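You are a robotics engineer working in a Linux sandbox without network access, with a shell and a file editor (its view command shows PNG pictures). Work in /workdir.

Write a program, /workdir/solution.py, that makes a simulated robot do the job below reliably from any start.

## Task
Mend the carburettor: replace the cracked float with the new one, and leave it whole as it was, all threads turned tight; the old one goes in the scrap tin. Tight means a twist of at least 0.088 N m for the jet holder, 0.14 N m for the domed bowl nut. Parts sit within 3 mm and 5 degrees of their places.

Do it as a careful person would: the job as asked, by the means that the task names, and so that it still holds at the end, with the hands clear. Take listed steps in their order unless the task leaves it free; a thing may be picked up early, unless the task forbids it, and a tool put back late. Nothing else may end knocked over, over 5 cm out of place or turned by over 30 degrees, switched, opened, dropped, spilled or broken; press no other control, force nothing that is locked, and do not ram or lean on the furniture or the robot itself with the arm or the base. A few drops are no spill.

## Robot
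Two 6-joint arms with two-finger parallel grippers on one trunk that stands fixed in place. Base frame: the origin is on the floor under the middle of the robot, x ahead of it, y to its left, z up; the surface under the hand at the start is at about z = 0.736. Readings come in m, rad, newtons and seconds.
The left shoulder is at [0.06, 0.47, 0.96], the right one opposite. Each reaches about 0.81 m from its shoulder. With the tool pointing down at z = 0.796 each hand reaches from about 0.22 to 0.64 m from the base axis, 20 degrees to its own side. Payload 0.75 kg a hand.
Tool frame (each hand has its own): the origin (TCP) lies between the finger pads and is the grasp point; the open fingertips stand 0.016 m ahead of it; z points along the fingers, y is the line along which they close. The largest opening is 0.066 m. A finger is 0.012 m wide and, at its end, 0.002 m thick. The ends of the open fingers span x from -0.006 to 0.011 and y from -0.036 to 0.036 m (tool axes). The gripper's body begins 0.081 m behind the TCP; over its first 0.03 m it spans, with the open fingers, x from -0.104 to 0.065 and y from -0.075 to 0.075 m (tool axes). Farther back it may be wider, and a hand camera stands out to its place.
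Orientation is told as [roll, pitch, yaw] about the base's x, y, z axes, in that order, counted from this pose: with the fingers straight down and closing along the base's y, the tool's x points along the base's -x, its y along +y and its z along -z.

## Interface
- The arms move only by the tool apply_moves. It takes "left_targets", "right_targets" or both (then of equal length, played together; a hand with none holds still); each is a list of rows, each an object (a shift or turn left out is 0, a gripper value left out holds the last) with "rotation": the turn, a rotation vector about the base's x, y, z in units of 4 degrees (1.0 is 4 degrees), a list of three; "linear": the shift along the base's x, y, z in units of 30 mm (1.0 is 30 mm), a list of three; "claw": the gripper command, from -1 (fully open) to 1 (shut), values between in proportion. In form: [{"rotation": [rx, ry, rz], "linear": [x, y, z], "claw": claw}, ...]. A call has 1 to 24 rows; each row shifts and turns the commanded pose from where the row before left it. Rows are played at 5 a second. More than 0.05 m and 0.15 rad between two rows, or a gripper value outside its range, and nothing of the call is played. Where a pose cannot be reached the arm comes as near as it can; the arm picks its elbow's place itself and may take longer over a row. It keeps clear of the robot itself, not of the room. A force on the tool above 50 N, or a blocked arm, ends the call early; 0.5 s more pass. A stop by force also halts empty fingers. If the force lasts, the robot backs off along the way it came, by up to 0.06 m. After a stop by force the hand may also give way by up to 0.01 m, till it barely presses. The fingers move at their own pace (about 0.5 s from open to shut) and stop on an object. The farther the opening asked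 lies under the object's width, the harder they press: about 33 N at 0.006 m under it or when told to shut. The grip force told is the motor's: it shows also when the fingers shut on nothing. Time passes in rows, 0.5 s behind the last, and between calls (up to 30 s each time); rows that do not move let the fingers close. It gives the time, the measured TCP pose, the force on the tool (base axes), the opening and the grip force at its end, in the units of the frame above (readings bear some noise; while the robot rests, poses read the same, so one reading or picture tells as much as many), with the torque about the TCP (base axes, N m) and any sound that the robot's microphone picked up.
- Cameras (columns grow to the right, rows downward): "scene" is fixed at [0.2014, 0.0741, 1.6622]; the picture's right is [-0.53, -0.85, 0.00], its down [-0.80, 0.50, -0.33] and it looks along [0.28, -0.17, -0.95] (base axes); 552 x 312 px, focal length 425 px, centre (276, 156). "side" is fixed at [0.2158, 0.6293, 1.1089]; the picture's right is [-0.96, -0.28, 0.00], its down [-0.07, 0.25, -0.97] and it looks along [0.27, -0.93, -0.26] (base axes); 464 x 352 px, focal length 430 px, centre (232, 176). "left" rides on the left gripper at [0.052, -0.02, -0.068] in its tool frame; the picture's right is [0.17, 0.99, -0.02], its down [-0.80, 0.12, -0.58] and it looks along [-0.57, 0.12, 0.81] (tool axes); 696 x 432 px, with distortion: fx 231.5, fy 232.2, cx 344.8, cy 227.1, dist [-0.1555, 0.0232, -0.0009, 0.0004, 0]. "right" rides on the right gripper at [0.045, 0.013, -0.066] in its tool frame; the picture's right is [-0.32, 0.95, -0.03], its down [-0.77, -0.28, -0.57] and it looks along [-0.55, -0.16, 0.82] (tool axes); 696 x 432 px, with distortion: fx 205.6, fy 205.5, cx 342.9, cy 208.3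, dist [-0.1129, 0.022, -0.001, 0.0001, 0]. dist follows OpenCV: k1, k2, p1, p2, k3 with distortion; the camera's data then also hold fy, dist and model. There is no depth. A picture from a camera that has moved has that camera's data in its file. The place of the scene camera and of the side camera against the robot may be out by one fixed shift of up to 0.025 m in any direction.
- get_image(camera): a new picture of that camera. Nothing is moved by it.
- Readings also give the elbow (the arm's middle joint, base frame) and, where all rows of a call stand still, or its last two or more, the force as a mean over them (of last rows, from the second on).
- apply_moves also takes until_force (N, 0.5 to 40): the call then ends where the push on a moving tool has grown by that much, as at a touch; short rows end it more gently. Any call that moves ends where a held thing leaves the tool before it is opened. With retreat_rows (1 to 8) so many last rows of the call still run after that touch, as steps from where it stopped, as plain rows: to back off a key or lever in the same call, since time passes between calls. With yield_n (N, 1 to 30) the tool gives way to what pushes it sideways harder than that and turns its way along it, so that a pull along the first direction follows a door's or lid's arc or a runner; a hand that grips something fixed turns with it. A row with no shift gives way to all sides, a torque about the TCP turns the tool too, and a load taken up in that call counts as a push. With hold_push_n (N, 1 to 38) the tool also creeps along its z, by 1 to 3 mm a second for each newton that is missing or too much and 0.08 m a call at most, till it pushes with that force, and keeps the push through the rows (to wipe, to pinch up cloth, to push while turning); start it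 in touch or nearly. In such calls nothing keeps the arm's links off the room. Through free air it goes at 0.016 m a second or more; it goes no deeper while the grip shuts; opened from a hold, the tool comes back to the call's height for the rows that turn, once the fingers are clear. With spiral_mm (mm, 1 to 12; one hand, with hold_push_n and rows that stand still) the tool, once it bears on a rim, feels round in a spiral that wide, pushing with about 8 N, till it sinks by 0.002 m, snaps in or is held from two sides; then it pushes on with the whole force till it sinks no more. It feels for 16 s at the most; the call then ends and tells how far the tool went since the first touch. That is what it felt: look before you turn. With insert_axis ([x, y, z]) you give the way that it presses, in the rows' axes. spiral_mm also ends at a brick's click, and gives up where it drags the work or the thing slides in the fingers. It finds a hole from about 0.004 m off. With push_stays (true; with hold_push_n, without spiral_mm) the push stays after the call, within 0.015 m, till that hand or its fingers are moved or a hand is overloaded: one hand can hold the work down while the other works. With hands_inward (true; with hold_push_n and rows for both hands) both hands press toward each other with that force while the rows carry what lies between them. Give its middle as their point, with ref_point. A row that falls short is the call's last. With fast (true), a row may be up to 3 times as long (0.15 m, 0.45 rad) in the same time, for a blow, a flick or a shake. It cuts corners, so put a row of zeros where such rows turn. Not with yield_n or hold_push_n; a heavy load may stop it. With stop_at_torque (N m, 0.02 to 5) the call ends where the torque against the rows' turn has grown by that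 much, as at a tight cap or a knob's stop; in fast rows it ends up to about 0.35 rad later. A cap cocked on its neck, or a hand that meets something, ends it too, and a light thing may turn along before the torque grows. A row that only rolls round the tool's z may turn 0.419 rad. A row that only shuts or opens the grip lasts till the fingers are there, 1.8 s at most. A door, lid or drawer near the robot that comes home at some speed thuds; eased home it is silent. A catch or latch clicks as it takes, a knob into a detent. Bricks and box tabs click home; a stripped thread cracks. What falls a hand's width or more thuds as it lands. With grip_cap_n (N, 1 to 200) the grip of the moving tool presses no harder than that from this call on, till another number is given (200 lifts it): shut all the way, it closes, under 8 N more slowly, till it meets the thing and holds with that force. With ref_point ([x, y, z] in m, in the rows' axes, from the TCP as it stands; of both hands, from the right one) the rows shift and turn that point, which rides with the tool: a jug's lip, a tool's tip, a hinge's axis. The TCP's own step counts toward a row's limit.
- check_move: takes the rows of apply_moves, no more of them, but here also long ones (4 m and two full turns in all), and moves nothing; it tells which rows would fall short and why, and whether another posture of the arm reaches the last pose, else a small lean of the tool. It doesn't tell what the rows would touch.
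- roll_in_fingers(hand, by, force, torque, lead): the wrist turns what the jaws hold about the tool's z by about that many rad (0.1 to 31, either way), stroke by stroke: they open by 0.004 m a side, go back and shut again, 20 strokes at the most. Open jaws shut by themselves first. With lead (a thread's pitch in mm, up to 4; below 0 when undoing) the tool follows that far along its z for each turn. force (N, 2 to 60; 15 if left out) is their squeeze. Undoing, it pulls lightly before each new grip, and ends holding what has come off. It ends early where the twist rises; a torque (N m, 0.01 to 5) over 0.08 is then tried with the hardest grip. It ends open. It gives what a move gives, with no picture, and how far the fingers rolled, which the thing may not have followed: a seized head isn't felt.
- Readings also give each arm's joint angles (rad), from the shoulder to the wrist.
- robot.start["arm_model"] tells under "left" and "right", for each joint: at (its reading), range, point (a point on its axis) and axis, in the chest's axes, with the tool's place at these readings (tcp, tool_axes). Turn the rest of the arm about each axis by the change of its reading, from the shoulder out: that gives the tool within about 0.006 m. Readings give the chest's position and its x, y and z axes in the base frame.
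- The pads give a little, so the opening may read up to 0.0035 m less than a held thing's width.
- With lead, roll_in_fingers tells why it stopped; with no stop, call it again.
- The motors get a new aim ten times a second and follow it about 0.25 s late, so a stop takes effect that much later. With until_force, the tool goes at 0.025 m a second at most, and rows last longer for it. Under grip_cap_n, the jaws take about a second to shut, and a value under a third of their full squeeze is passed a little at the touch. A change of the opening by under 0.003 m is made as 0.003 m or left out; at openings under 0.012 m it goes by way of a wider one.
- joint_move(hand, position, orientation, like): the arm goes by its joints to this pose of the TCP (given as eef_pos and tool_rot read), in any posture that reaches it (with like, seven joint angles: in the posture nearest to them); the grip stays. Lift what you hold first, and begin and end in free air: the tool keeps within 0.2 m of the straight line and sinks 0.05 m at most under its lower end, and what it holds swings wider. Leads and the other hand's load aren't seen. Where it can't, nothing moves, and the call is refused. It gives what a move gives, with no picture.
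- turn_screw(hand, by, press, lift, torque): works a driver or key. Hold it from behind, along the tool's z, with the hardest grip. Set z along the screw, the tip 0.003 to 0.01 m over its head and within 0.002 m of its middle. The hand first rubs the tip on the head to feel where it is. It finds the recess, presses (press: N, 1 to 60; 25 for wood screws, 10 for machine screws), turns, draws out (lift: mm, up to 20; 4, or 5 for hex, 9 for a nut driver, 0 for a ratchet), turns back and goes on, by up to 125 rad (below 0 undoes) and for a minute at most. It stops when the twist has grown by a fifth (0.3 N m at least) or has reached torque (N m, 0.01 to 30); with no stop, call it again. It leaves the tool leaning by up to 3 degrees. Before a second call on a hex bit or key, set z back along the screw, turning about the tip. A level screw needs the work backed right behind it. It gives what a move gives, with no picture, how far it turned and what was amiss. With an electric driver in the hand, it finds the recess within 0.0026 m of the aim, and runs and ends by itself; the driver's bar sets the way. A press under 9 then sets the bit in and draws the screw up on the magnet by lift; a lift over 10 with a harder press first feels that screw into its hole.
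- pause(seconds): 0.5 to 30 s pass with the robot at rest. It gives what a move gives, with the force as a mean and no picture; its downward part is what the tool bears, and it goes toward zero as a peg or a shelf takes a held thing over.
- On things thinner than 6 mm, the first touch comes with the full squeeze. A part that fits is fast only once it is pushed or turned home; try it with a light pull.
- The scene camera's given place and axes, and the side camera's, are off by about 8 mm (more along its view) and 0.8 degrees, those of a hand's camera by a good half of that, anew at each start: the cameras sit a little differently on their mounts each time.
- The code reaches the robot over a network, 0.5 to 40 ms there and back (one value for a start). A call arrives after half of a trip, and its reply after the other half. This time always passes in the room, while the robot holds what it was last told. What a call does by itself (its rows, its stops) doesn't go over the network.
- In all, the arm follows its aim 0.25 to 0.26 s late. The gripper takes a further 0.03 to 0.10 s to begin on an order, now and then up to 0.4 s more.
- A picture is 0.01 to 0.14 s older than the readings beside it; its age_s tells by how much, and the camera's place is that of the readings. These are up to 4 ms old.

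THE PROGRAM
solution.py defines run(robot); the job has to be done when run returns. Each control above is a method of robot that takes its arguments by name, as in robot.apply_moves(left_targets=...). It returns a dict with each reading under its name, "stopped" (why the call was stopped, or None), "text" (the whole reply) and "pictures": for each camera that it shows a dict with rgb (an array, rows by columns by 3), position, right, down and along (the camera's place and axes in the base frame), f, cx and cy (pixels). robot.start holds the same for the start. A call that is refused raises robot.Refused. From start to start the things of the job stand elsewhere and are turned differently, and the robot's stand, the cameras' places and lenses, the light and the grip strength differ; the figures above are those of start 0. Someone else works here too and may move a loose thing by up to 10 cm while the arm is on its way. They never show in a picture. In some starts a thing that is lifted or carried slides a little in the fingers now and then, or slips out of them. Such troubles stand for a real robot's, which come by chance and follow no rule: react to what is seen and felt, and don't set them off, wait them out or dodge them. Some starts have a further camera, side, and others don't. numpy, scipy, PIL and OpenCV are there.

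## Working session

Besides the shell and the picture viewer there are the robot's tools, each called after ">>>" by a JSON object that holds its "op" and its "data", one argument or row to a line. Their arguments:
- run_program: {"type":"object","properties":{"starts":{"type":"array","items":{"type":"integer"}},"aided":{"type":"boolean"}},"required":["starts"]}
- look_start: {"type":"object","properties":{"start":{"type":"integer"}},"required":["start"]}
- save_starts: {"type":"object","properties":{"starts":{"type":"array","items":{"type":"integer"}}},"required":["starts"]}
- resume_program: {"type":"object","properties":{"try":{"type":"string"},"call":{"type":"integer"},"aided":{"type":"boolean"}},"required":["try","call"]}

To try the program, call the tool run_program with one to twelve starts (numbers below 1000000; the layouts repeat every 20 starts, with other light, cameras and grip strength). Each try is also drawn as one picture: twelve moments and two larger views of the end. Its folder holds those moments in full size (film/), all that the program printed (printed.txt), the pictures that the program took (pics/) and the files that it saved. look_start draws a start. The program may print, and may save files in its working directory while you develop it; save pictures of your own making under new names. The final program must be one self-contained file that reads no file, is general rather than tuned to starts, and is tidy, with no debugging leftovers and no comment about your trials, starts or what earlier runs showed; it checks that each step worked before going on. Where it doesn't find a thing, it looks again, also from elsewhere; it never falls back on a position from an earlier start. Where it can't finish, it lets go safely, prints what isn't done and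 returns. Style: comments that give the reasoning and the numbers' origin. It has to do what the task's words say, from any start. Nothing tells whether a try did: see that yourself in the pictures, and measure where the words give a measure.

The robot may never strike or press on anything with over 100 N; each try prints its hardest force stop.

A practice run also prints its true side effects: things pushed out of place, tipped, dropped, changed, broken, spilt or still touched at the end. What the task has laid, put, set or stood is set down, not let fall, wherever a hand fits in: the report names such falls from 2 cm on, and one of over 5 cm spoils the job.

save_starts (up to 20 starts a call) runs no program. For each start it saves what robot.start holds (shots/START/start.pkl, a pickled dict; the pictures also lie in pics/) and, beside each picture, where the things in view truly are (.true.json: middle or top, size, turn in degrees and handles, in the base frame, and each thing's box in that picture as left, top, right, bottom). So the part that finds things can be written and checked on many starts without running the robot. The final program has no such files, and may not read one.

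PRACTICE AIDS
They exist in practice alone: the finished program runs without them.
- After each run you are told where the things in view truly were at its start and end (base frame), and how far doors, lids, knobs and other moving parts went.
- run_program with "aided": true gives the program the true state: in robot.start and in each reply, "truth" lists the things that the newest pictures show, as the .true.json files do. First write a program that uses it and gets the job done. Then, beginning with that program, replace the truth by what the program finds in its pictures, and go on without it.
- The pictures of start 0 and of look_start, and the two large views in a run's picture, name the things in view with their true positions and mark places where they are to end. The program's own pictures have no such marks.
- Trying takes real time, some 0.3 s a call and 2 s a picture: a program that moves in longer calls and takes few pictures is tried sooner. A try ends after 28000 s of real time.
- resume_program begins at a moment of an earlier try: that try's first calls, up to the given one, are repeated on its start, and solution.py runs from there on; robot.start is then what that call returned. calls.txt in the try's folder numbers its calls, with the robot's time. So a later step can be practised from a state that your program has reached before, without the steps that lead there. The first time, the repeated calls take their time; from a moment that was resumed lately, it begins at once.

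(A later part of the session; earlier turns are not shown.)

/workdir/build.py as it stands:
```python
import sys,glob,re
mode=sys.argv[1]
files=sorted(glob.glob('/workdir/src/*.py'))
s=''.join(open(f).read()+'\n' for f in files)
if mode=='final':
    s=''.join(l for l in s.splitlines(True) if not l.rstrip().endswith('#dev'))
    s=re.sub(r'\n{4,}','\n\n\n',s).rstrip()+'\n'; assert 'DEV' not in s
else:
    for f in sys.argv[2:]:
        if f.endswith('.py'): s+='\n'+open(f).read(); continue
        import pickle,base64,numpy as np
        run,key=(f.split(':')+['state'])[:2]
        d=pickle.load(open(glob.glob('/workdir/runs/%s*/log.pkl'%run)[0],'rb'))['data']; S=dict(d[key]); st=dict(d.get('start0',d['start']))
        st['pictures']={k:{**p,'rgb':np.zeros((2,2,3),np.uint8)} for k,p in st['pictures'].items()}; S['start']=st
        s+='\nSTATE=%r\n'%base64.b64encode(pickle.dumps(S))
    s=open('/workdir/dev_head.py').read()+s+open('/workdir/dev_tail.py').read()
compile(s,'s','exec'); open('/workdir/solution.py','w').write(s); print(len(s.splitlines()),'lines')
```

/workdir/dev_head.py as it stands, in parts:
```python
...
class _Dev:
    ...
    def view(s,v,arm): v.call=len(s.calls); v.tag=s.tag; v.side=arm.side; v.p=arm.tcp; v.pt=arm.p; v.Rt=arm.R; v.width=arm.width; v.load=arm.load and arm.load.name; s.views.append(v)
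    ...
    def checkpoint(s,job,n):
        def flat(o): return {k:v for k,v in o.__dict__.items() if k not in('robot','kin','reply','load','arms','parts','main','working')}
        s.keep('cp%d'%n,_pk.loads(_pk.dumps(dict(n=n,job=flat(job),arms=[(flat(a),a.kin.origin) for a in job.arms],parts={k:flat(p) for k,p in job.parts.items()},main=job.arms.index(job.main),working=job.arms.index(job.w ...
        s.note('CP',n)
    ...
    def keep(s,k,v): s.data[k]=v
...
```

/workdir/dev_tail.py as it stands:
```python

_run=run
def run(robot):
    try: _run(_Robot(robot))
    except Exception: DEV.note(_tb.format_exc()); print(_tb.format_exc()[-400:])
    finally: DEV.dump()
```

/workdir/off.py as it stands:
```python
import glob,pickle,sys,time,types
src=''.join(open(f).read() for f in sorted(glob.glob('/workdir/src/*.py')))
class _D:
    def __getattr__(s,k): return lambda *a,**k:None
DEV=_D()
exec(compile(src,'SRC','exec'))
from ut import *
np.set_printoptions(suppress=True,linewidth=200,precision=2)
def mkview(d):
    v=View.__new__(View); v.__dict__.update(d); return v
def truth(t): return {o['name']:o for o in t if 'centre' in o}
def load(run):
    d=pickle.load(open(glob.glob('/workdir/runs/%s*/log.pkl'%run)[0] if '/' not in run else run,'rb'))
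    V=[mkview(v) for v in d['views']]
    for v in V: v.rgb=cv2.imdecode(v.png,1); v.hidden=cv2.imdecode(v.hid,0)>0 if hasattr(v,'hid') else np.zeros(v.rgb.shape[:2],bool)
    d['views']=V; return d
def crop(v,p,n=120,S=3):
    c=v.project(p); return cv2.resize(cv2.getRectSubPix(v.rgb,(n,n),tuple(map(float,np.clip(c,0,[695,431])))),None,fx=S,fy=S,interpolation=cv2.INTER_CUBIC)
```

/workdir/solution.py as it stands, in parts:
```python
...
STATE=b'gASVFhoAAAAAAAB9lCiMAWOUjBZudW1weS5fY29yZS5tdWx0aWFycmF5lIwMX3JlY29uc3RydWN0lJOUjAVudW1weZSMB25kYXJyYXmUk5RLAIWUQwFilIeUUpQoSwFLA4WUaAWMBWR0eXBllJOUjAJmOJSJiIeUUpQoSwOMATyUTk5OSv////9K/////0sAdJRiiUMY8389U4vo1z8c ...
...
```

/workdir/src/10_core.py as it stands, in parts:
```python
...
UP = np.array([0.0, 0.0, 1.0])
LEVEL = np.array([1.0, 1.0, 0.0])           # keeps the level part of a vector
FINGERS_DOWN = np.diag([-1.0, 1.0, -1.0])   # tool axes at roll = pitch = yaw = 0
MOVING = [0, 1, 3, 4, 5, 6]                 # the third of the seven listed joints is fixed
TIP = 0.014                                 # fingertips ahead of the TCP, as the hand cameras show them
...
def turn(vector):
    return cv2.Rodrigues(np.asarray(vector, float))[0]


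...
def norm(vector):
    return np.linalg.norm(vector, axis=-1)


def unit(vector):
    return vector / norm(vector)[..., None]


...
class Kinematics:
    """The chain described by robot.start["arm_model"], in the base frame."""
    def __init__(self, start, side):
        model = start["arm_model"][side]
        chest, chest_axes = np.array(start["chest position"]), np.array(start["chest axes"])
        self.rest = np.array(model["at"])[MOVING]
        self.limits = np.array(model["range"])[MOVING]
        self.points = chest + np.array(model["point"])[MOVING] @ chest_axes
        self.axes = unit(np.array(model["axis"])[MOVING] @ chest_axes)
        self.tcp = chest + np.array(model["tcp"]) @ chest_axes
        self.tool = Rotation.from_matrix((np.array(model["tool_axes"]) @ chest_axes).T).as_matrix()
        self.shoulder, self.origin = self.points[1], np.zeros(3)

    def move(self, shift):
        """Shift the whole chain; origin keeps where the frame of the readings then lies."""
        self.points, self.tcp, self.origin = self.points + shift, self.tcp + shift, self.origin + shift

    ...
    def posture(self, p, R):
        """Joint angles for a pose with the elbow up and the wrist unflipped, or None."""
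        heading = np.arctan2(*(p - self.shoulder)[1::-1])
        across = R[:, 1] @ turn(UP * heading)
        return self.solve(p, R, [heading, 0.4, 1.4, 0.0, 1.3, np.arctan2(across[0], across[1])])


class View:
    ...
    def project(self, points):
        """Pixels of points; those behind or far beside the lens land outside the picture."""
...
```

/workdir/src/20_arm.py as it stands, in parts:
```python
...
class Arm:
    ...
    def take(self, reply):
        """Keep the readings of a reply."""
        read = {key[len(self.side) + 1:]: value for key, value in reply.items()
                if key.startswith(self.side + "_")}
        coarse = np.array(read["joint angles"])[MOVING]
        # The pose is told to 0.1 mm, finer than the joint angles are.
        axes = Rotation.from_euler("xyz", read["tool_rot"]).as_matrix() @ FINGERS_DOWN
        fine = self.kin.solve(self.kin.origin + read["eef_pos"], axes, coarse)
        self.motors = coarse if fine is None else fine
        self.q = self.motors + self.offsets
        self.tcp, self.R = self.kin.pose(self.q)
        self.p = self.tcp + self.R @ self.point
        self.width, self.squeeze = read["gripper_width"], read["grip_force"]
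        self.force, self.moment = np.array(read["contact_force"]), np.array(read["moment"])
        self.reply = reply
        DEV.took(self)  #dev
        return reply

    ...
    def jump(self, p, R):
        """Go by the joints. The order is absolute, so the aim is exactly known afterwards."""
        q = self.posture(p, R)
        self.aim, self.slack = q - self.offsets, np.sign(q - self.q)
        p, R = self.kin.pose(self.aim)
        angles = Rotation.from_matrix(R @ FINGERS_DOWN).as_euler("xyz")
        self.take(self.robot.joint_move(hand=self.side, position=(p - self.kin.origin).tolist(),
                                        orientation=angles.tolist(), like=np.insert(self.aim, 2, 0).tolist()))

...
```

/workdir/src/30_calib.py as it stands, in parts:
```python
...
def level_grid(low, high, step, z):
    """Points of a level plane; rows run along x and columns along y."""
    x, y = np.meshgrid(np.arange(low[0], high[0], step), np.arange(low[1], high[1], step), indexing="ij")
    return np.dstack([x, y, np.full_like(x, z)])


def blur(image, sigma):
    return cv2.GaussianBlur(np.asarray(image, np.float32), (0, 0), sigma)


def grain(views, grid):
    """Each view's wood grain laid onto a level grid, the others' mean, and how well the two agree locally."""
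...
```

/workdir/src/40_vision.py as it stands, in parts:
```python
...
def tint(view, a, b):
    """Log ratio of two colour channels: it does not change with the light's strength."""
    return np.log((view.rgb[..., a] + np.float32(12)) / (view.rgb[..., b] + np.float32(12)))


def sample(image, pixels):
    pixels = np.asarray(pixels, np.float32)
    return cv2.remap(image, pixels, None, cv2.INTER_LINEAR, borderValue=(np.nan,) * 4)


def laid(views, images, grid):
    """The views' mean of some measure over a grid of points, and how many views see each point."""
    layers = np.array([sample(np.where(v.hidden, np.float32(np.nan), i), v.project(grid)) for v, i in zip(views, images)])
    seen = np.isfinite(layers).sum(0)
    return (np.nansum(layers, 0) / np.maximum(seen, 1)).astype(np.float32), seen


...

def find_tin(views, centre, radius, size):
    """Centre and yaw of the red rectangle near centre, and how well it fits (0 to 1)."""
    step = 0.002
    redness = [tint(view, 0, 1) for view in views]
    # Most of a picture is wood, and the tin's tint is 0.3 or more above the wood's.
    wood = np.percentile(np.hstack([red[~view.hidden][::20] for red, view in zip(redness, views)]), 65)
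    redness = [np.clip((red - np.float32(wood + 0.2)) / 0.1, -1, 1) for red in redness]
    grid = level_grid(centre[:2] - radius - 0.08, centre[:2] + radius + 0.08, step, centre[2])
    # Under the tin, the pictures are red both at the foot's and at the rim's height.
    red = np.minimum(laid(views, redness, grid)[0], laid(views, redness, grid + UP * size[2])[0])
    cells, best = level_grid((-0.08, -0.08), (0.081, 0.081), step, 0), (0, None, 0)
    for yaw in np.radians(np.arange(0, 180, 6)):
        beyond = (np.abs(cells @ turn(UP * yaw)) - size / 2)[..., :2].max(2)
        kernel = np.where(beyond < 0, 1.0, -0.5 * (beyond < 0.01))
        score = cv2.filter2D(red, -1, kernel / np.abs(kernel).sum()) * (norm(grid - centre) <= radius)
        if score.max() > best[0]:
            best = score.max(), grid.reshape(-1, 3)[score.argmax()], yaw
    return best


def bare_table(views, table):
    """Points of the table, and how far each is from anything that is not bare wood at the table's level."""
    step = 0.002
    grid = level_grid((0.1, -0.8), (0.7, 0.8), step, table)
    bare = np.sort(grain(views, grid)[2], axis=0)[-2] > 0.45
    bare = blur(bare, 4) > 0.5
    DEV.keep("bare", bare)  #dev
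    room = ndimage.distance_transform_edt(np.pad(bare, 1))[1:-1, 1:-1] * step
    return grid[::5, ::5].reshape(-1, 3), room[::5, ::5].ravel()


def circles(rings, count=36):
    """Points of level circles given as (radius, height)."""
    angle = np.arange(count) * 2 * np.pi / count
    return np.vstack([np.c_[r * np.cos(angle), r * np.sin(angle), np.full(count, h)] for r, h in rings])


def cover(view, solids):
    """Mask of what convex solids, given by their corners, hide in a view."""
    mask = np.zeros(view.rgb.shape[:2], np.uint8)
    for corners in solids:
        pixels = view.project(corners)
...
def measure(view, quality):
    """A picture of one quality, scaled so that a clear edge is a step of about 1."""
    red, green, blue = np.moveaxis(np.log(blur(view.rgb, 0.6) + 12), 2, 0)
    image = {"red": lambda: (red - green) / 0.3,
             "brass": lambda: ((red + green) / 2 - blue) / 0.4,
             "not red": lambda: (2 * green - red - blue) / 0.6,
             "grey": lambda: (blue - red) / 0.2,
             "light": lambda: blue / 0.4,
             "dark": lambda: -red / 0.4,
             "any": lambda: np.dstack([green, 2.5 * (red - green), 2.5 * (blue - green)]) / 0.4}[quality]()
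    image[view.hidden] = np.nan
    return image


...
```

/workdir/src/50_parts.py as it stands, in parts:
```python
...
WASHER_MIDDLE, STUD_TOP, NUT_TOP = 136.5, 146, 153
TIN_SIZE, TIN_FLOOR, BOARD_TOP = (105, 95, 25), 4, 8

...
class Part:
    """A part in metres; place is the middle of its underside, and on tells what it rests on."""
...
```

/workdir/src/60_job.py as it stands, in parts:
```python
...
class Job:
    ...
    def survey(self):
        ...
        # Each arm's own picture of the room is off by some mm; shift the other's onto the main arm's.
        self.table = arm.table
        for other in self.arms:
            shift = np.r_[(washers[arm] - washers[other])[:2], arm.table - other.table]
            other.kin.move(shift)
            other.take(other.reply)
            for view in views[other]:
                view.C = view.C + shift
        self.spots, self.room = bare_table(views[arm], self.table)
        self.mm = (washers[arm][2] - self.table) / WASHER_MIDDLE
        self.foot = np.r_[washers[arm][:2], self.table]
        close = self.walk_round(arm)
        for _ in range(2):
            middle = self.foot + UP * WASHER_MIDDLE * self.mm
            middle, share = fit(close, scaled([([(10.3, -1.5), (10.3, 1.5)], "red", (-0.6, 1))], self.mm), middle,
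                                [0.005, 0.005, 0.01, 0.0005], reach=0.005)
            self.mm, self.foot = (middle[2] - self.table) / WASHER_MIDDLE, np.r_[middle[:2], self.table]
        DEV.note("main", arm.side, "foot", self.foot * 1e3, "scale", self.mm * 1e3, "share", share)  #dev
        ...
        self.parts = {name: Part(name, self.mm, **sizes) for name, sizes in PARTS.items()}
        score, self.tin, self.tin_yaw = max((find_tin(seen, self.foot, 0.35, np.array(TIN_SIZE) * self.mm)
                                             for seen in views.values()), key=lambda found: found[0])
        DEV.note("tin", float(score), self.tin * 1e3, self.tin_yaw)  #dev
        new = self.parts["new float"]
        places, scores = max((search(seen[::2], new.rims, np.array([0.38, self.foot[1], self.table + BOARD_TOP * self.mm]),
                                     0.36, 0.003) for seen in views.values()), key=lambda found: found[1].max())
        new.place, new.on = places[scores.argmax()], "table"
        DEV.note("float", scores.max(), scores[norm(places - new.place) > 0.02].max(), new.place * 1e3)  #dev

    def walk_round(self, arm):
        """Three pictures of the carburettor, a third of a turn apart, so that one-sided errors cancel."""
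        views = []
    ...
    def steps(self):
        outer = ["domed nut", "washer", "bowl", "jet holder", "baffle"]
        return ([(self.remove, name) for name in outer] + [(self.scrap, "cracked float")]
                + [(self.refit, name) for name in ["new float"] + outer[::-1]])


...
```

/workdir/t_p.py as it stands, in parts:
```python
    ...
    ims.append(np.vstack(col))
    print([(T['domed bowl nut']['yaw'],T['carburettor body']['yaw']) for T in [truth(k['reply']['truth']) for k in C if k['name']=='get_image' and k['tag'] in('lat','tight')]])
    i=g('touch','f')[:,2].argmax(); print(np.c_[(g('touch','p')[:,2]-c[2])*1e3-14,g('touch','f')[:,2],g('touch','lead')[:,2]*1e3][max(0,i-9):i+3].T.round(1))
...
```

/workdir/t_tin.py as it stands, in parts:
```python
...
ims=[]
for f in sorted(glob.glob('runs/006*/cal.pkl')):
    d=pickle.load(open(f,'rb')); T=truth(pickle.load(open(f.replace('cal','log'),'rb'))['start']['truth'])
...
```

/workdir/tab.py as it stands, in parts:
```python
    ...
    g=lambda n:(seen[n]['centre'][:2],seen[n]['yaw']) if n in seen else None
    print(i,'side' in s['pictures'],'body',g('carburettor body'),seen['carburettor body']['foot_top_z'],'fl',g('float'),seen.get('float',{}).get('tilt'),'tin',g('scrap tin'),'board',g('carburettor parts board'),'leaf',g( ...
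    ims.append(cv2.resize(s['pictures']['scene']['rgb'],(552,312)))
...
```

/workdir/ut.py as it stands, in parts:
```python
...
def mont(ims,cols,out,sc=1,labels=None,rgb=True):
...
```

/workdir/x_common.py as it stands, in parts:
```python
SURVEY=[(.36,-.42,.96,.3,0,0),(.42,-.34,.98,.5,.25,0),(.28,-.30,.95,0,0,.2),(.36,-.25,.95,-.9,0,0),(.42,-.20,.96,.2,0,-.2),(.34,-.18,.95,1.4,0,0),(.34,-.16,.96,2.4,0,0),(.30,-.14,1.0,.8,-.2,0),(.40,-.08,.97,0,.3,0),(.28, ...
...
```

View /tmp/a.png

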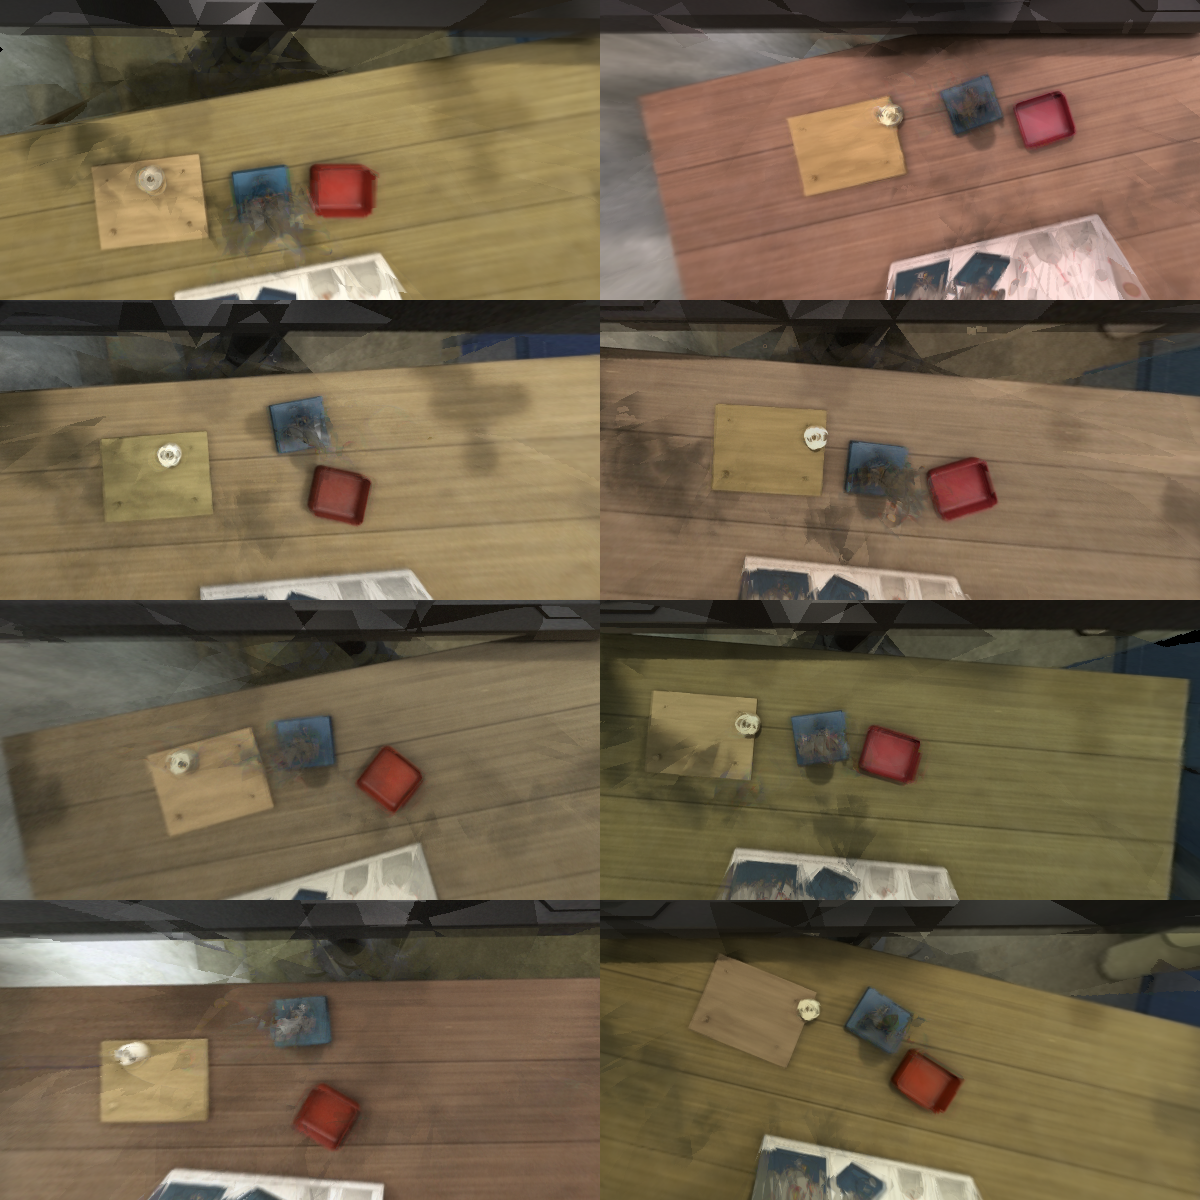

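```bash
cd /workdir && python3 - <<'E'
p='src/40_vision.py'; s=open(p).read()
a=s.index('def bare_table'); b=s.index('def circles')
s=s[:a]+'''def bare_table(views, table):
    """Points of the table, and how far each is from anything that is not bare wood."""
    step = 0.002
    grid = level_grid((0.1, -0.7), (0.7, 0.7), step, table)
    layers = np.sort([sample(np.where(v.hidden[..., None], np.float32(np.nan), v.rgb), v.project(grid))
                      for v in views], axis=0)
    # A brightish one of the views at each point is free of the arm's moving shadow.
    plan = np.take_along_axis(layers, np.isfinite(layers).sum(0, keepdims=True) * 3 // 5, 0)[0]
    colour = contrasts(cv2.medianBlur(np.nan_to_num(plan).astype(np.uint8), 7))     # wipes out the planks' seams
    outline = norm(cv2.morphologyEx(colour, cv2.MORPH_GRADIENT, np.ones((4, 4)))) > 0.16
    room = ndimage.distance_transform_edt(np.pad(~outline, 1))[1:-1, 1:-1] * step
    # Of the plain regions, the table's are larger than the parts board and show their grain at its level.
    regions, count = ndimage.label(room > 0.012)
    level = np.sort(grain(views, grid)[2], axis=0)[-2] > 0.45
    wood = [n for n in range(1, count + 1) if np.sum(regions == n) * step ** 2 > 0.035 and level[regions == n].mean() > 0.5]
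    room *= np.isin(regions, wood)
    DEV.keep("bare", np.nan_to_num(plan) * np.where(outline, 0, np.where(room > 0.04, 1.6, 0.8))[..., None])  #dev
    return grid[::5, ::5].reshape(-1, 3), room[::5, ::5].ravel()


'''+s[b:]
s=s.replace('''def sample(image, pixels):''','''def contrasts(rgb):
    """Log brightness and two tints; the tints count more, because shadows do not change them."""
    red, green, blue = np.moveaxis(np.log(rgb + np.float32(12)), 2, 0)
    return np.dstack([green, 2.5 * (red - green), 2.5 * (blue - green)])


def sample(image, pixels):''')
s=s.replace('''lambda: np.dstack([green, 2.5 * (red - green), 2.5 * (blue - green)]) / 0.4}''','''lambda: contrasts(blur(view.rgb, 0.6)) / 0.4}''')
open(p,'w').write(s)
E
cat > t_bare.py <<'E'
import off; from off import *
ims=[]; off.DEV.keep=lambda k,v: ims.append(v)
for f in sorted(glob.glob('runs/006*/cal.pkl')):
    d=pickle.load(open(f,'rb')); T=truth(pickle.load(open(f.replace('cal','log'),'rb'))['start']['truth'])
    side='left' if T['carburettor body']['centre'][1]>0 else 'right'
    V=[mkview(v) for v in d[side]['views']][:12]; zt=d[side]['zt']
    for v in V: v.hidden=d[side]['fingers']
    t=time.time(); bare_table(V,zt)
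print(time.time()-t)
mont(ims,2,'/tmp/a.png',.8)
E
python3 t_bare.py
```

```text
0.2722282409667969
```

View /tmp/a.png

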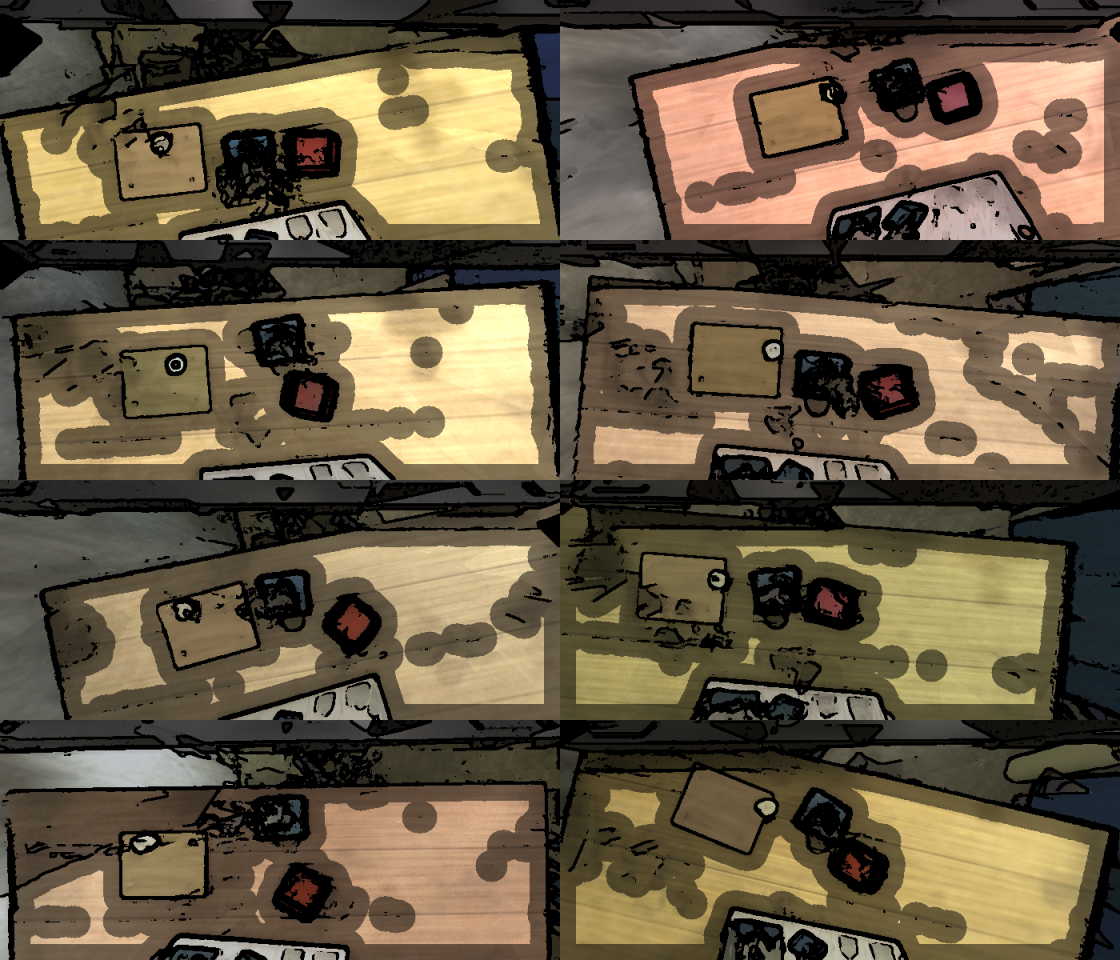

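```bash
cd /workdir && python3 - <<'E'
p='src/40_vision.py'; s=open(p).read()
a=s.index('def find_tin'); b=s.index('def circles')
s=s[:a]+'''def best_rectangle(image, grid, allowed, size, weight):
    """Score, centre and yaw of the rectangle that fits a plan best; weight is told the distance outside its sides."""
    step, best = grid[1, 0, 0] - grid[0, 0, 0], (-1, None, 0)
    reach = step * int((norm(size) / 2 + 0.012) / step)
    cells = level_grid((-reach, -reach), (reach + step / 2,) * 2, step, 0)
    for yaw in np.radians(np.arange(0, 180, 3)):
        kernel = weight(outside(cells, 0, yaw, size))
        score = np.where(allowed, cv2.filter2D(image, -1, kernel / np.abs(kernel).sum()), -1)
        if score.max() > best[0]:
            best = score.max(), grid.reshape(-1, 3)[score.argmax()], yaw
    return best


def outside(points, centre, yaw, size):
    """How far points lie outside a rectangle (negative within)."""
    return (np.abs((points - centre) @ turn(UP * yaw)) - size / 2)[..., :2].max(-1)


def find_tin(views, centre, radius, size):
    """Score (up to 1), centre and yaw of the red rectangle within radius of centre."""
    redness = [tint(view, 0, 1) for view in views]
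    # Most of a picture is wood, and the tin's tint is 0.3 or more above the wood's.
    wood = np.percentile(np.hstack([red[~view.hidden][::20] for red, view in zip(redness, views)]), 65)
    redness = [np.clip((red - np.float32(wood + 0.2)) / 0.1, -1, 1) for red in redness]
    grid = level_grid(centre[:2] - radius - 0.08, centre[:2] + radius + 0.08, 0.002, centre[2])
    # Under the tin, the pictures are red both at the foot's and at the rim's height.
    red = np.minimum(laid(views, redness, grid)[0], laid(views, redness, grid + UP * size[2])[0])
    return best_rectangle(red, grid, norm(grid - centre) <= radius, size,
                          lambda beyond: np.where(beyond < 0, 1.0, -0.5 * (beyond < 0.01)))


def bare_table(views, table, on_board, board_size):
    """Points of the table, and how far each is from its edge, the parts board and all else that is not wood."""
    step = 0.002
    grid = level_grid((0.1, -0.75), (0.7, 0.75), step, table)
    layers = np.sort([sample(np.where(v.hidden[..., None], np.float32(np.nan), v.rgb), v.project(grid))
                      for v in views], axis=0)
    # A brightish one of the views at each point is free of the arm's moving shadow.
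    plan = np.take_along_axis(layers, np.isfinite(layers).sum(0, keepdims=True) * 3 // 5, 0)[0]
    colour = contrasts(cv2.medianBlur(np.nan_to_num(plan).astype(np.uint8), 7))     # wipes out the planks' seams
    # The top is where the views agree on the grain; the 17 cells of that test reach past its edge.
    regions = ndimage.label(ndimage.binary_erosion(
        blur(np.sort(grain(views, grid)[2], axis=0)[-2] > 0.45, 4) > 0.5, iterations=12))[0]
    top = np.zeros(grid.shape[:2], np.uint8)
    largest = regions == np.bincount(regions[regions > 0]).argmax()
    cv2.fillConvexPoly(top, cv2.convexHull(cv2.findNonZero(largest.astype(np.uint8))), 1)
    odd = blur(colour, 2) - np.median(colour[largest], axis=0)
    wood = (top > 0) & (odd[..., 0] < 0.4) & (norm(odd[..., 1:]) < 0.3)
    outline = np.minimum(norm(cv2.morphologyEx(colour, cv2.MORPH_GRADIENT, np.ones((3, 3)))) / 0.16, 1)
    score, *board = best_rectangle(outline, grid, norm((grid - on_board) * LEVEL) < 0.2, board_size,
                                   lambda beyond: np.where(abs(beyond) < 0.003, 1.0, -0.3 * (abs(beyond) < 0.012)))
    room = ndimage.distance_transform_edt(np.pad(wood & (outside(grid, *board, board_size) > 0), 1))[1:-1, 1:-1] * step
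    DEV.keep("bare", (np.nan_to_num(plan) * np.where(room == 0, 0.4, np.where(room > 0.04, 1.6, 1))[..., None], score))  #dev
    return grid[::5, ::5].reshape(-1, 3), room[::5, ::5].ravel()


'''+s[b:]
open(p,'w').write(s)
E
cat > t_bare.py <<'E'
import off; from off import *
ims=[]; off.DEV.keep=lambda k,v: ims.append(v)
for f in sorted(glob.glob('runs/006*/cal.pkl')):
    d=pickle.load(open(f,'rb')); T=truth(pickle.load(open(f.replace('cal','log'),'rb'))['start']['truth'])
    side='left' if T['carburettor body']['centre'][1]>0 else 'right'
    V=[mkview(v) for v in d[side]['views']][:12]; zt=d[side]['zt']
    for v in V: v.hidden=d[side]['fingers']
    t=time.time(); bare_table(V,zt,np.array(T['float']['centre']),np.array(T['carburettor parts board']['size']))
print(time.time()-t)
mont([i[0] for i in ims],2,'/tmp/a.png',.7,labels=['%.2f'%i[1] for i in ims])
E
python3 t_bare.py
```

```text
0.8183588981628418
```

View /tmp/a.png

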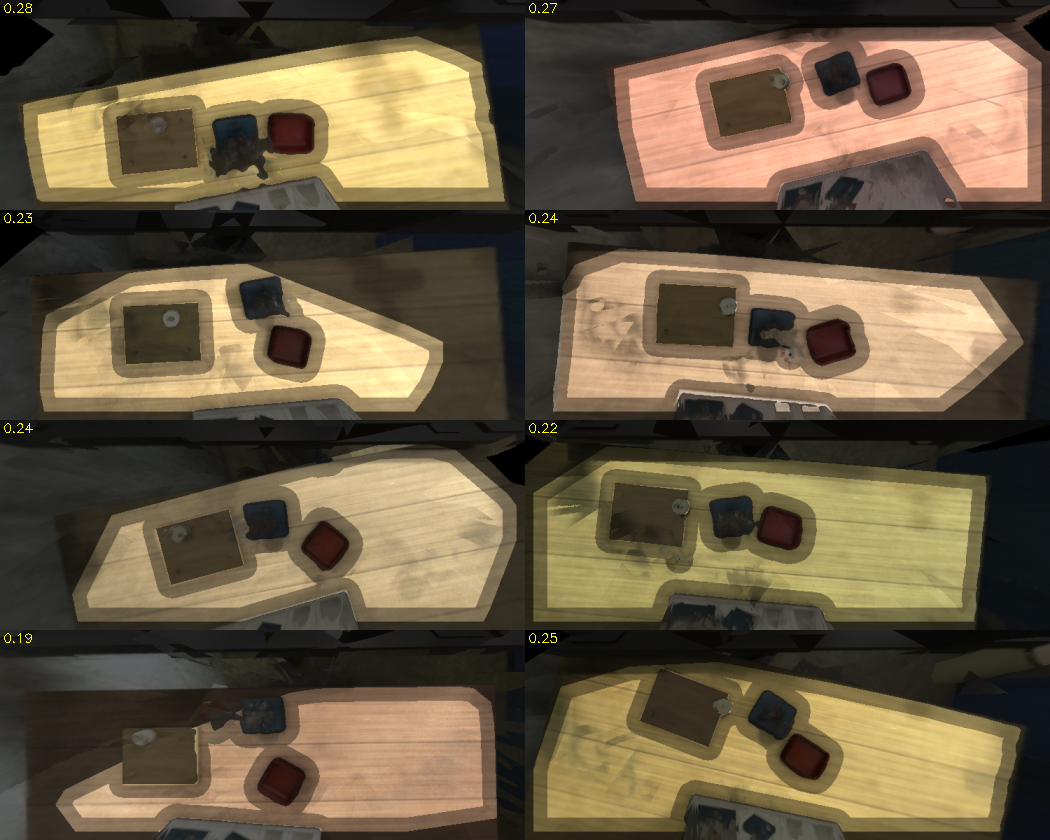

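```bash
cd /workdir && python3 - <<'E'
p='src/60_job.py'; s=open(p).read()
s=s.replace("        self.spots, self.room = bare_table(views[arm], self.table)\n","")
s=s.replace('''new.place * 1e3)  #dev

    def walk_round''','''new.place * 1e3)  #dev
        self.spots, self.room = bare_table(views[arm], self.table, new.place, np.array(BOARD_SIZE) * self.mm)

    def walk_round''')
s=s.replace("BOARD_TOP","BOARD_SIZE[2]")
open(p,'w').write(s)
p='src/50_parts.py'; s=open(p).read()
s=s.replace("TIN_SIZE, TIN_FLOOR, BOARD_TOP = (105, 95, 25), 4, 8","TIN_SIZE, TIN_FLOOR, BOARD_SIZE = (105, 95, 25), 4, (218, 168, 8)")
open(p,'w').write(s)
E
grep -n "def resume" -A16 x_common.py; python3 build.py dev
```

```text
23:def resume(robot):
24-    S=_pk.loads(_b64.b64decode(STATE)); r=robot.start; robot.start={**S['start'],**r,'pictures':S['start']['pictures']}
25-    a=Arm(robot,'right'); a.offsets,a.mount,a.table=S['offsets'],S['mount'],S['table']; a.take(robot.pause(seconds=.5)); a.aim=S.get('aim',a.motors+[0,0,-.005,0,-.005,0]); a.slack=S.get('slack',a.slack)
26-    DEV.keep('start0',S['start']); DEV.keep('state',S)
27-    return a,S['c']
28-
29-def tr(a,*names):
30-    T={o['name']:o for o in DEV.calls[-1]['reply'].get('truth',[]) if 'centre' in o}
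31-    DEV.note('   truth',[(n,T[n]['centre'],T[n]['yaw'],T[n].get('tilt')) for n in T if any(x in n for x in names)])
32-def roll(a,angle,**o): return a.play([np.r_[np.zeros(5),angle]],**o)
33-
34-def lower(a,p,R,push=5,step=.002,log=True):
35-    for i in range(40):
36-        e=p-a.p
37-        if e[2]>-.0005 or a.force[2]>push: break
38-        a.nudge(np.r_[.5*e[:2],max(.7*e[2],-step)],.4*turn_between(a.R,R))
39-        if log: st(a,p-TIP*UP,'  low')
1321 lines
```

>>> {"op": "run_program", "data": {
  "starts": [35,8],
  "aided": true
}}

```text
start 35: the program ran to its end; ended at 90 s after 46 calls; force stops 0; side effects: none; picture: runs/017_start35/film.png
truly, at the start (base frame, m): carburettor body middle [0.371, -0.155, 0.813], turned -82.0 degrees; float middle [0.346, -0.294, 0.759], turned 3.0 degrees; float bowl middle [0.371, -0.155, 0.849], turned -82.0 degrees; red fibre washer middle [0.371, -0.155, 0.874], turned -82.0 degrees; domed bowl nut middle [0.371, -0.155, 0.883], turned -82.0 degrees; scrap tin top [0.4, -0.022, 0.747], turned -106.0 degrees; scrap tin middle [0.4, -0.022, 0.755], turned -106.0 degrees; carburettor parts board middle [0.371, -0.391, 0.751], turned -94.0 degrees
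truly, at the end (base frame, m): carburettor body middle [0.371, -0.155, 0.813], turned -82.0 degrees; float middle [0.346, -0.294, 0.759], turned 3.0 degrees; float bowl middle [0.371, -0.155, 0.849], turned -82.0 degrees; red fibre washer middle [0.371, -0.155, 0.874], turned -82.0 degrees; domed bowl nut middle [0.371, -0.155, 0.883], turned -82.0 degrees; scrap tin top [0.4, -0.022, 0.747], turned -106.0 degrees; carburettor parts board middle [0.371, -0.391, 0.751], turned -94.0 degrees; scrap tin middle [0.4, -0.022, 0.755], turned -106.0 degrees
ce=0.03, rest=4)
    ~~~~~~~~~^^^^^^^^^^^^^^^^^^^^^^^^^^^^^^^^^^^^^^^^^^^^^^^^^^^^^^^^^^^^^^^^^^^^^^^^^
  File "solution.py", line 305, in glide
    return self.play(steps, **options)
           ~~~~~~~~~^^^^^^^^^^^^^^^^^^
  File "solution.py", line 252, in play
    raise Trouble("the %s arm would leave its joints' range" % self.side)
<run_path>.Trouble: the left arm would leave its joints' range

start 8: the program ran to its end; ended at 88 s after 46 calls; force stops 0; side effects: none; picture: runs/017_start8/film.png
truly, at the start (base frame, m): carburettor body middle [0.371, 0.011, 0.818], turned -85.0 degrees; float middle [0.402, -0.224, 0.763], turned -49.0 degrees; float bowl middle [0.371, 0.011, 0.855], turned -85.0 degrees; red fibre washer middle [0.371, 0.011, 0.881], turned -85.0 degrees; domed bowl nut middle [0.371, 0.011, 0.89], turned -85.0 degrees; scrap tin top [0.44, 0.175, 0.751], turned -39.0 degrees; carburettor parts board middle [0.447, -0.18, 0.755], turned -75.0 degrees; scrap tin middle [0.44, 0.175, 0.759], turned -39.0 degrees; carburettor leaflet middle [0.723, 0.058, 0.88], turned -74.0 degrees
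truly, at the end (base frame, m): carburettor body middle [0.371, 0.011, 0.818], turned -85.0 degrees; float middle [0.402, -0.224, 0.763], turned -49.0 degrees; float bowl middle [0.371, 0.011, 0.855], turned -85.0 degrees; red fibre washer middle [0.371, 0.011, 0.881], turned -85.0 degrees; domed bowl nut middle [0.371, 0.011, 0.89], turned -85.0 degrees; scrap tin top [0.44, 0.175, 0.751], turned -39.0 degrees; scrap tin middle [0.44, 0.175, 0.759], turned -39.0 degrees; carburettor leaflet middle [0.723, 0.058, 0.88], turned -74.0 degrees; carburettor parts board middle [0.447, -0.18, 0.755], turned -75.0 degrees
ce=0.03, rest=4)
    ~~~~~~~~~^^^^^^^^^^^^^^^^^^^^^^^^^^^^^^^^^^^^^^^^^^^^^^^^^^^^^^^^^^^^^^^^^^^^^^^^^
  File "solution.py", line 305, in glide
    return self.play(steps, **options)
           ~~~~~~~~~^^^^^^^^^^^^^^^^^^
  File "solution.py", line 252, in play
    raise Trouble("the %s arm would leave its joints' range" % self.side)
<run_path>.Trouble: the left arm would leave its joints' range
```

```bash
cd /workdir && cat > /tmp/t.py <<'E'
import sys; sys.path.insert(0,'/workdir')
from off import *
d=load('017_start35'); st=d['data']['start']
for side,mirror in (('right',1),('left',-1)):
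    k=Kinematics(st,side); print(k.limits.T)
    for x,y,z,yaw,lean,sway in SURVEY:
        place = np.array([x, y * mirror, z]); outward = unit((place - k.shoulder) * LEVEL)
        R=turn(lean * np.cross(outward, UP) + sway * mirror * outward)@ turn(UP * yaw * mirror) @ FINGERS_DOWN
        print(k.posture(place-R[:,2]*TIP,R))
print([c.get('q') for c in d['calls'][-3:]])
E
python3 /tmp/t.py
```

```text
[[-3.05 -1.82  0.03 -3.05 -1.83 -3.05]
 [ 3.05  1.22  3.11  3.05  2.2   3.05]]
[-0.23 -0.22  2.15 -0.12  1.13  0.21]
[ 0.17 -0.12  2.04 -0.    1.23 -0.14]
[ 0.35 -0.06  1.92 -0.    1.03 -0.15]
[ 0.51 -0.18  2.15  0.21  1.21  0.43]
[0.63 0.1  1.81 0.   1.23 1.53]
[ 0.74  0.35  1.43 -0.2   1.39  0.58]
[ 0.8   0.2   1.68 -0.    1.27 -0.6 ]
[ 0.84  0.23  1.59 -0.    1.32 -1.56]
[0.94 0.32 1.33 0.   1.68 0.14]
[0.85 0.35 1.41 0.   1.08 0.85]
[1.1  0.46 1.25 0.   1.44 1.7 ]
[0.98 0.45 1.27 0.18 1.14 0.43]
[ 1.21  0.49  1.21 -0.2   1.01  1.38]
[[-3.05 -1.82  0.03 -3.05 -1.83 -3.05]
 [ 3.05  1.22  3.11  3.05  2.2   3.05]]
[-0.23 -0.22  2.15 -0.12  1.13  0.21]
[ 0.16 -0.12  2.04 -0.    1.23 -0.14]
[ 0.35 -0.06  1.92 -0.    1.03 -0.15]
[ 0.51 -0.18  2.15  0.21  1.21  0.43]
[0.63 0.1  1.81 0.   1.23 1.53]
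[ 0.74  0.35  1.43 -0.2   1.39  0.58]
[ 0.8   0.19  1.68 -0.    1.27 -0.6 ]
[ 0.84  0.23  1.59 -0.    1.32  4.72]
[0.94 0.32 1.34 0.   1.68 0.14]
[0.85 0.35 1.41 0.   1.08 0.85]
[1.1  0.46 1.25 0.   1.44 1.7 ]
[0.98 0.45 1.27 0.18 1.14 0.43]
[ 1.21  0.48  1.21 -0.2   1.01  1.38]
[array([ 0.79,  0.19,  1.68, -0.02,  1.24, -0.47]), array([ 0.8 ,  0.19,  1.68, -0.  ,  1.27, -0.6 ]), None]
```

```bash
cd /workdir && python3 - <<'E'
p='src/10_core.py'; s=open(p).read()
s=s.replace('''        self.rest = np.array(model["at"])[MOVING]
''','''        # The left arm counts its three twisting joints the other way; turned round, both arms work alike.
        self.signs = np.array([-1, 1, 1, -1, 1, -1]) if side == "left" else np.ones(6)
        self.rest = self.signs * np.array(model["at"])[MOVING]
''')
s=s.replace('''self.axes = unit(np.array(model["axis"])[MOVING] @ chest_axes)''','''self.axes = self.signs[:, None] * unit(np.array(model["axis"])[MOVING] @ chest_axes)''')
open(p,'w').write(s)
p='src/20_arm.py'; s=open(p).read()
s=s.replace('''coarse = np.array(read''','''coarse = self.kin.signs * np.array(read''')
s=s.replace('''        self.take(self.robot.joint_move(hand=self.side, position=(p - self.kin.origin).tolist(),
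                                        orientation=angles.tolist(), like=np.insert(self.aim, 2, 0).tolist()))''','''        like = np.insert(self.kin.signs * self.aim, 2, 0)
        self.take(self.robot.joint_move(hand=self.side, position=(p - self.kin.origin).tolist(),
                                        orientation=angles.tolist(), like=like.tolist()))''')
open(p,'w').write(s)
E
cat > resume.py <<'E'
def restore(robot):
    S=_pk.loads(_b64.b64decode(STATE)); robot.start={**S['start'],**robot.start,'pictures':S['start']['pictures']}
    job=Job(robot); job.__dict__.update(S['job']); r=robot.pause(seconds=.5)
    job.parts={}
    for k,d in S['parts'].items():
        p=job.parts[k]=Part(k,job.mm,**PARTS[k]); p.__dict__.update({x:y for x,y in d.items() if x in('place','on','spin','turned')})
    for a,(d,o) in zip(job.arms,S['arms']): a.__dict__.update(d); a.kin.move(o); a.take(r)
    job.main,job.working=job.arms[S['main']],job.arms[S['working']]
    DEV.keep('start0',S['start']); return job,S['n']
def run(robot):
    job,n0=restore(robot)
    for n,(step,name) in enumerate(job.steps()):
        if n0<=n<globals().get('UPTO',99): DEV.checkpoint(job,n); step(name)
E
cat >> /tmp/t.py <<'E'
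print(k.axes[5]@k.tool[:,2])
E
python3 /tmp/t.py | tail -9; python3 build.py dev
```

```text
[-0.8   0.19  1.68  0.    1.27  0.6 ]
[-0.84  0.23  1.59  0.    1.32  1.56]
[-0.94  0.32  1.34 -0.    1.68 -0.14]
[-0.85  0.35  1.41 -0.    1.08 -0.85]
[-1.1   0.46  1.25 -0.    1.44 -1.7 ]
[-0.98  0.45  1.27 -0.18  1.14 -0.43]
[-1.21  0.48  1.21  0.2   1.01 -1.38]
[array([ 0.79,  0.19,  1.68, -0.02,  1.24, -0.47]), array([ 0.8 ,  0.19,  1.68, -0.  ,  1.27, -0.6 ]), None]
0.9999997119853018
1324 lines
```

>>> {"op": "run_program", "data": {
  "starts": [35,8],
  "aided": true
}}

```text
start 35: the program ran to its end; ended at 174 s after 102 calls; force stops 0; side effects: the hand isn't clear of carb nut; picture: runs/018_start35/film.png
truly, at the start (base frame, m): carburettor body middle [0.371, -0.155, 0.813], turned -82.0 degrees; float middle [0.346, -0.294, 0.759], turned 3.0 degrees; float bowl middle [0.371, -0.155, 0.849], turned -82.0 degrees; red fibre washer middle [0.371, -0.155, 0.874], turned -82.0 degrees; domed bowl nut middle [0.371, -0.155, 0.883], turned -82.0 degrees; scrap tin top [0.4, -0.022, 0.747], turned -106.0 degrees; scrap tin middle [0.4, -0.022, 0.755], turned -106.0 degrees; carburettor parts board middle [0.371, -0.391, 0.751], turned -94.0 degrees
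truly, at the end (base frame, m): carburettor body middle [0.371, -0.155, 0.813], turned -82.0 degrees; float middle [0.346, -0.294, 0.759], turned 3.0 degrees; float bowl middle [0.371, -0.155, 0.849], turned -82.0 degrees; red fibre washer middle [0.371, -0.155, 0.874], turned -82.0 degrees; domed bowl nut middle [0.371, -0.155, 0.883], turned -82.0 degrees; scrap tin top [0.4, -0.022, 0.747], turned -106.0 degrees; scrap tin middle [0.4, -0.022, 0.755], turned -106.0 degrees; carburettor parts board middle [0.371, -0.391, 0.751], turned -94.0 degrees; carburettor leaflet middle [0.708, -0.121, 0.876], turned -95.0 degrees
gap = self.clearance(place + UP * part.hold, R, part.opening, part)
  File "solution.py", line 963, in clearance
    posts = [(self.foot, 0.075, 0.09), (self.foot, 0.03, 0.155)] * (norm((place - self.foot) * LEVEL) > 0.01)
            ~~~~~~~~~~~~~~~~~~~~~~~~~~~~~~~~~~~~~~~~~~~~~~~~~~~~~^~~~~~~~~~~~~~~~~~~~~~~~~~~~~~~~~~~~~~~~~~~~
TypeError: can't multiply sequence by non-int of type 'numpy.bool'

start 8: the program ran to its end; ended at 179 s after 110 calls; force stops 0; side effects: the hand isn't clear of carb nut; picture: runs/018_start8/film.png
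truly, at the start (base frame, m): carburettor body middle [0.371, 0.011, 0.818], turned -85.0 degrees; float middle [0.402, -0.224, 0.763], turned -49.0 degrees; float bowl middle [0.371, 0.011, 0.855], turned -85.0 degrees; red fibre washer middle [0.371, 0.011, 0.881], turned -85.0 degrees; domed bowl nut middle [0.371, 0.011, 0.89], turned -85.0 degrees; scrap tin top [0.44, 0.175, 0.751], turned -39.0 degrees; carburettor parts board middle [0.447, -0.18, 0.755], turned -75.0 degrees; scrap tin middle [0.44, 0.175, 0.759], turned -39.0 degrees; carburettor leaflet middle [0.723, 0.058, 0.88], turned -74.0 degrees
truly, at the end (base frame, m): carburettor body middle [0.371, 0.011, 0.818], turned -85.0 degrees; float middle [0.402, -0.224, 0.763], turned -49.0 degrees; float bowl middle [0.371, 0.011, 0.855], turned -85.0 degrees; red fibre washer middle [0.371, 0.011, 0.881], turned -85.0 degrees; domed bowl nut middle [0.371, 0.011, 0.89], turned -85.0 degrees; scrap tin top [0.44, 0.175, 0.751], turned -39.0 degrees; scrap tin middle [0.44, 0.175, 0.759], turned -39.0 degrees; carburettor parts board middle [0.447, -0.18, 0.755], turned -75.0 degrees; carburettor leaflet middle [0.723, 0.058, 0.88], turned -74.0 degrees
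gap = self.clearance(place + UP * part.hold, R, part.opening, part)
  File "solution.py", line 963, in clearance
    posts = [(self.foot, 0.075, 0.09), (self.foot, 0.03, 0.155)] * (norm((place - self.foot) * LEVEL) > 0.01)
            ~~~~~~~~~~~~~~~~~~~~~~~~~~~~~~~~~~~~~~~~~~~~~~~~~~~~~^~~~~~~~~~~~~~~~~~~~~~~~~~~~~~~~~~~~~~~~~~~~
TypeError: can't multiply sequence by non-int of type 'numpy.bool'
```

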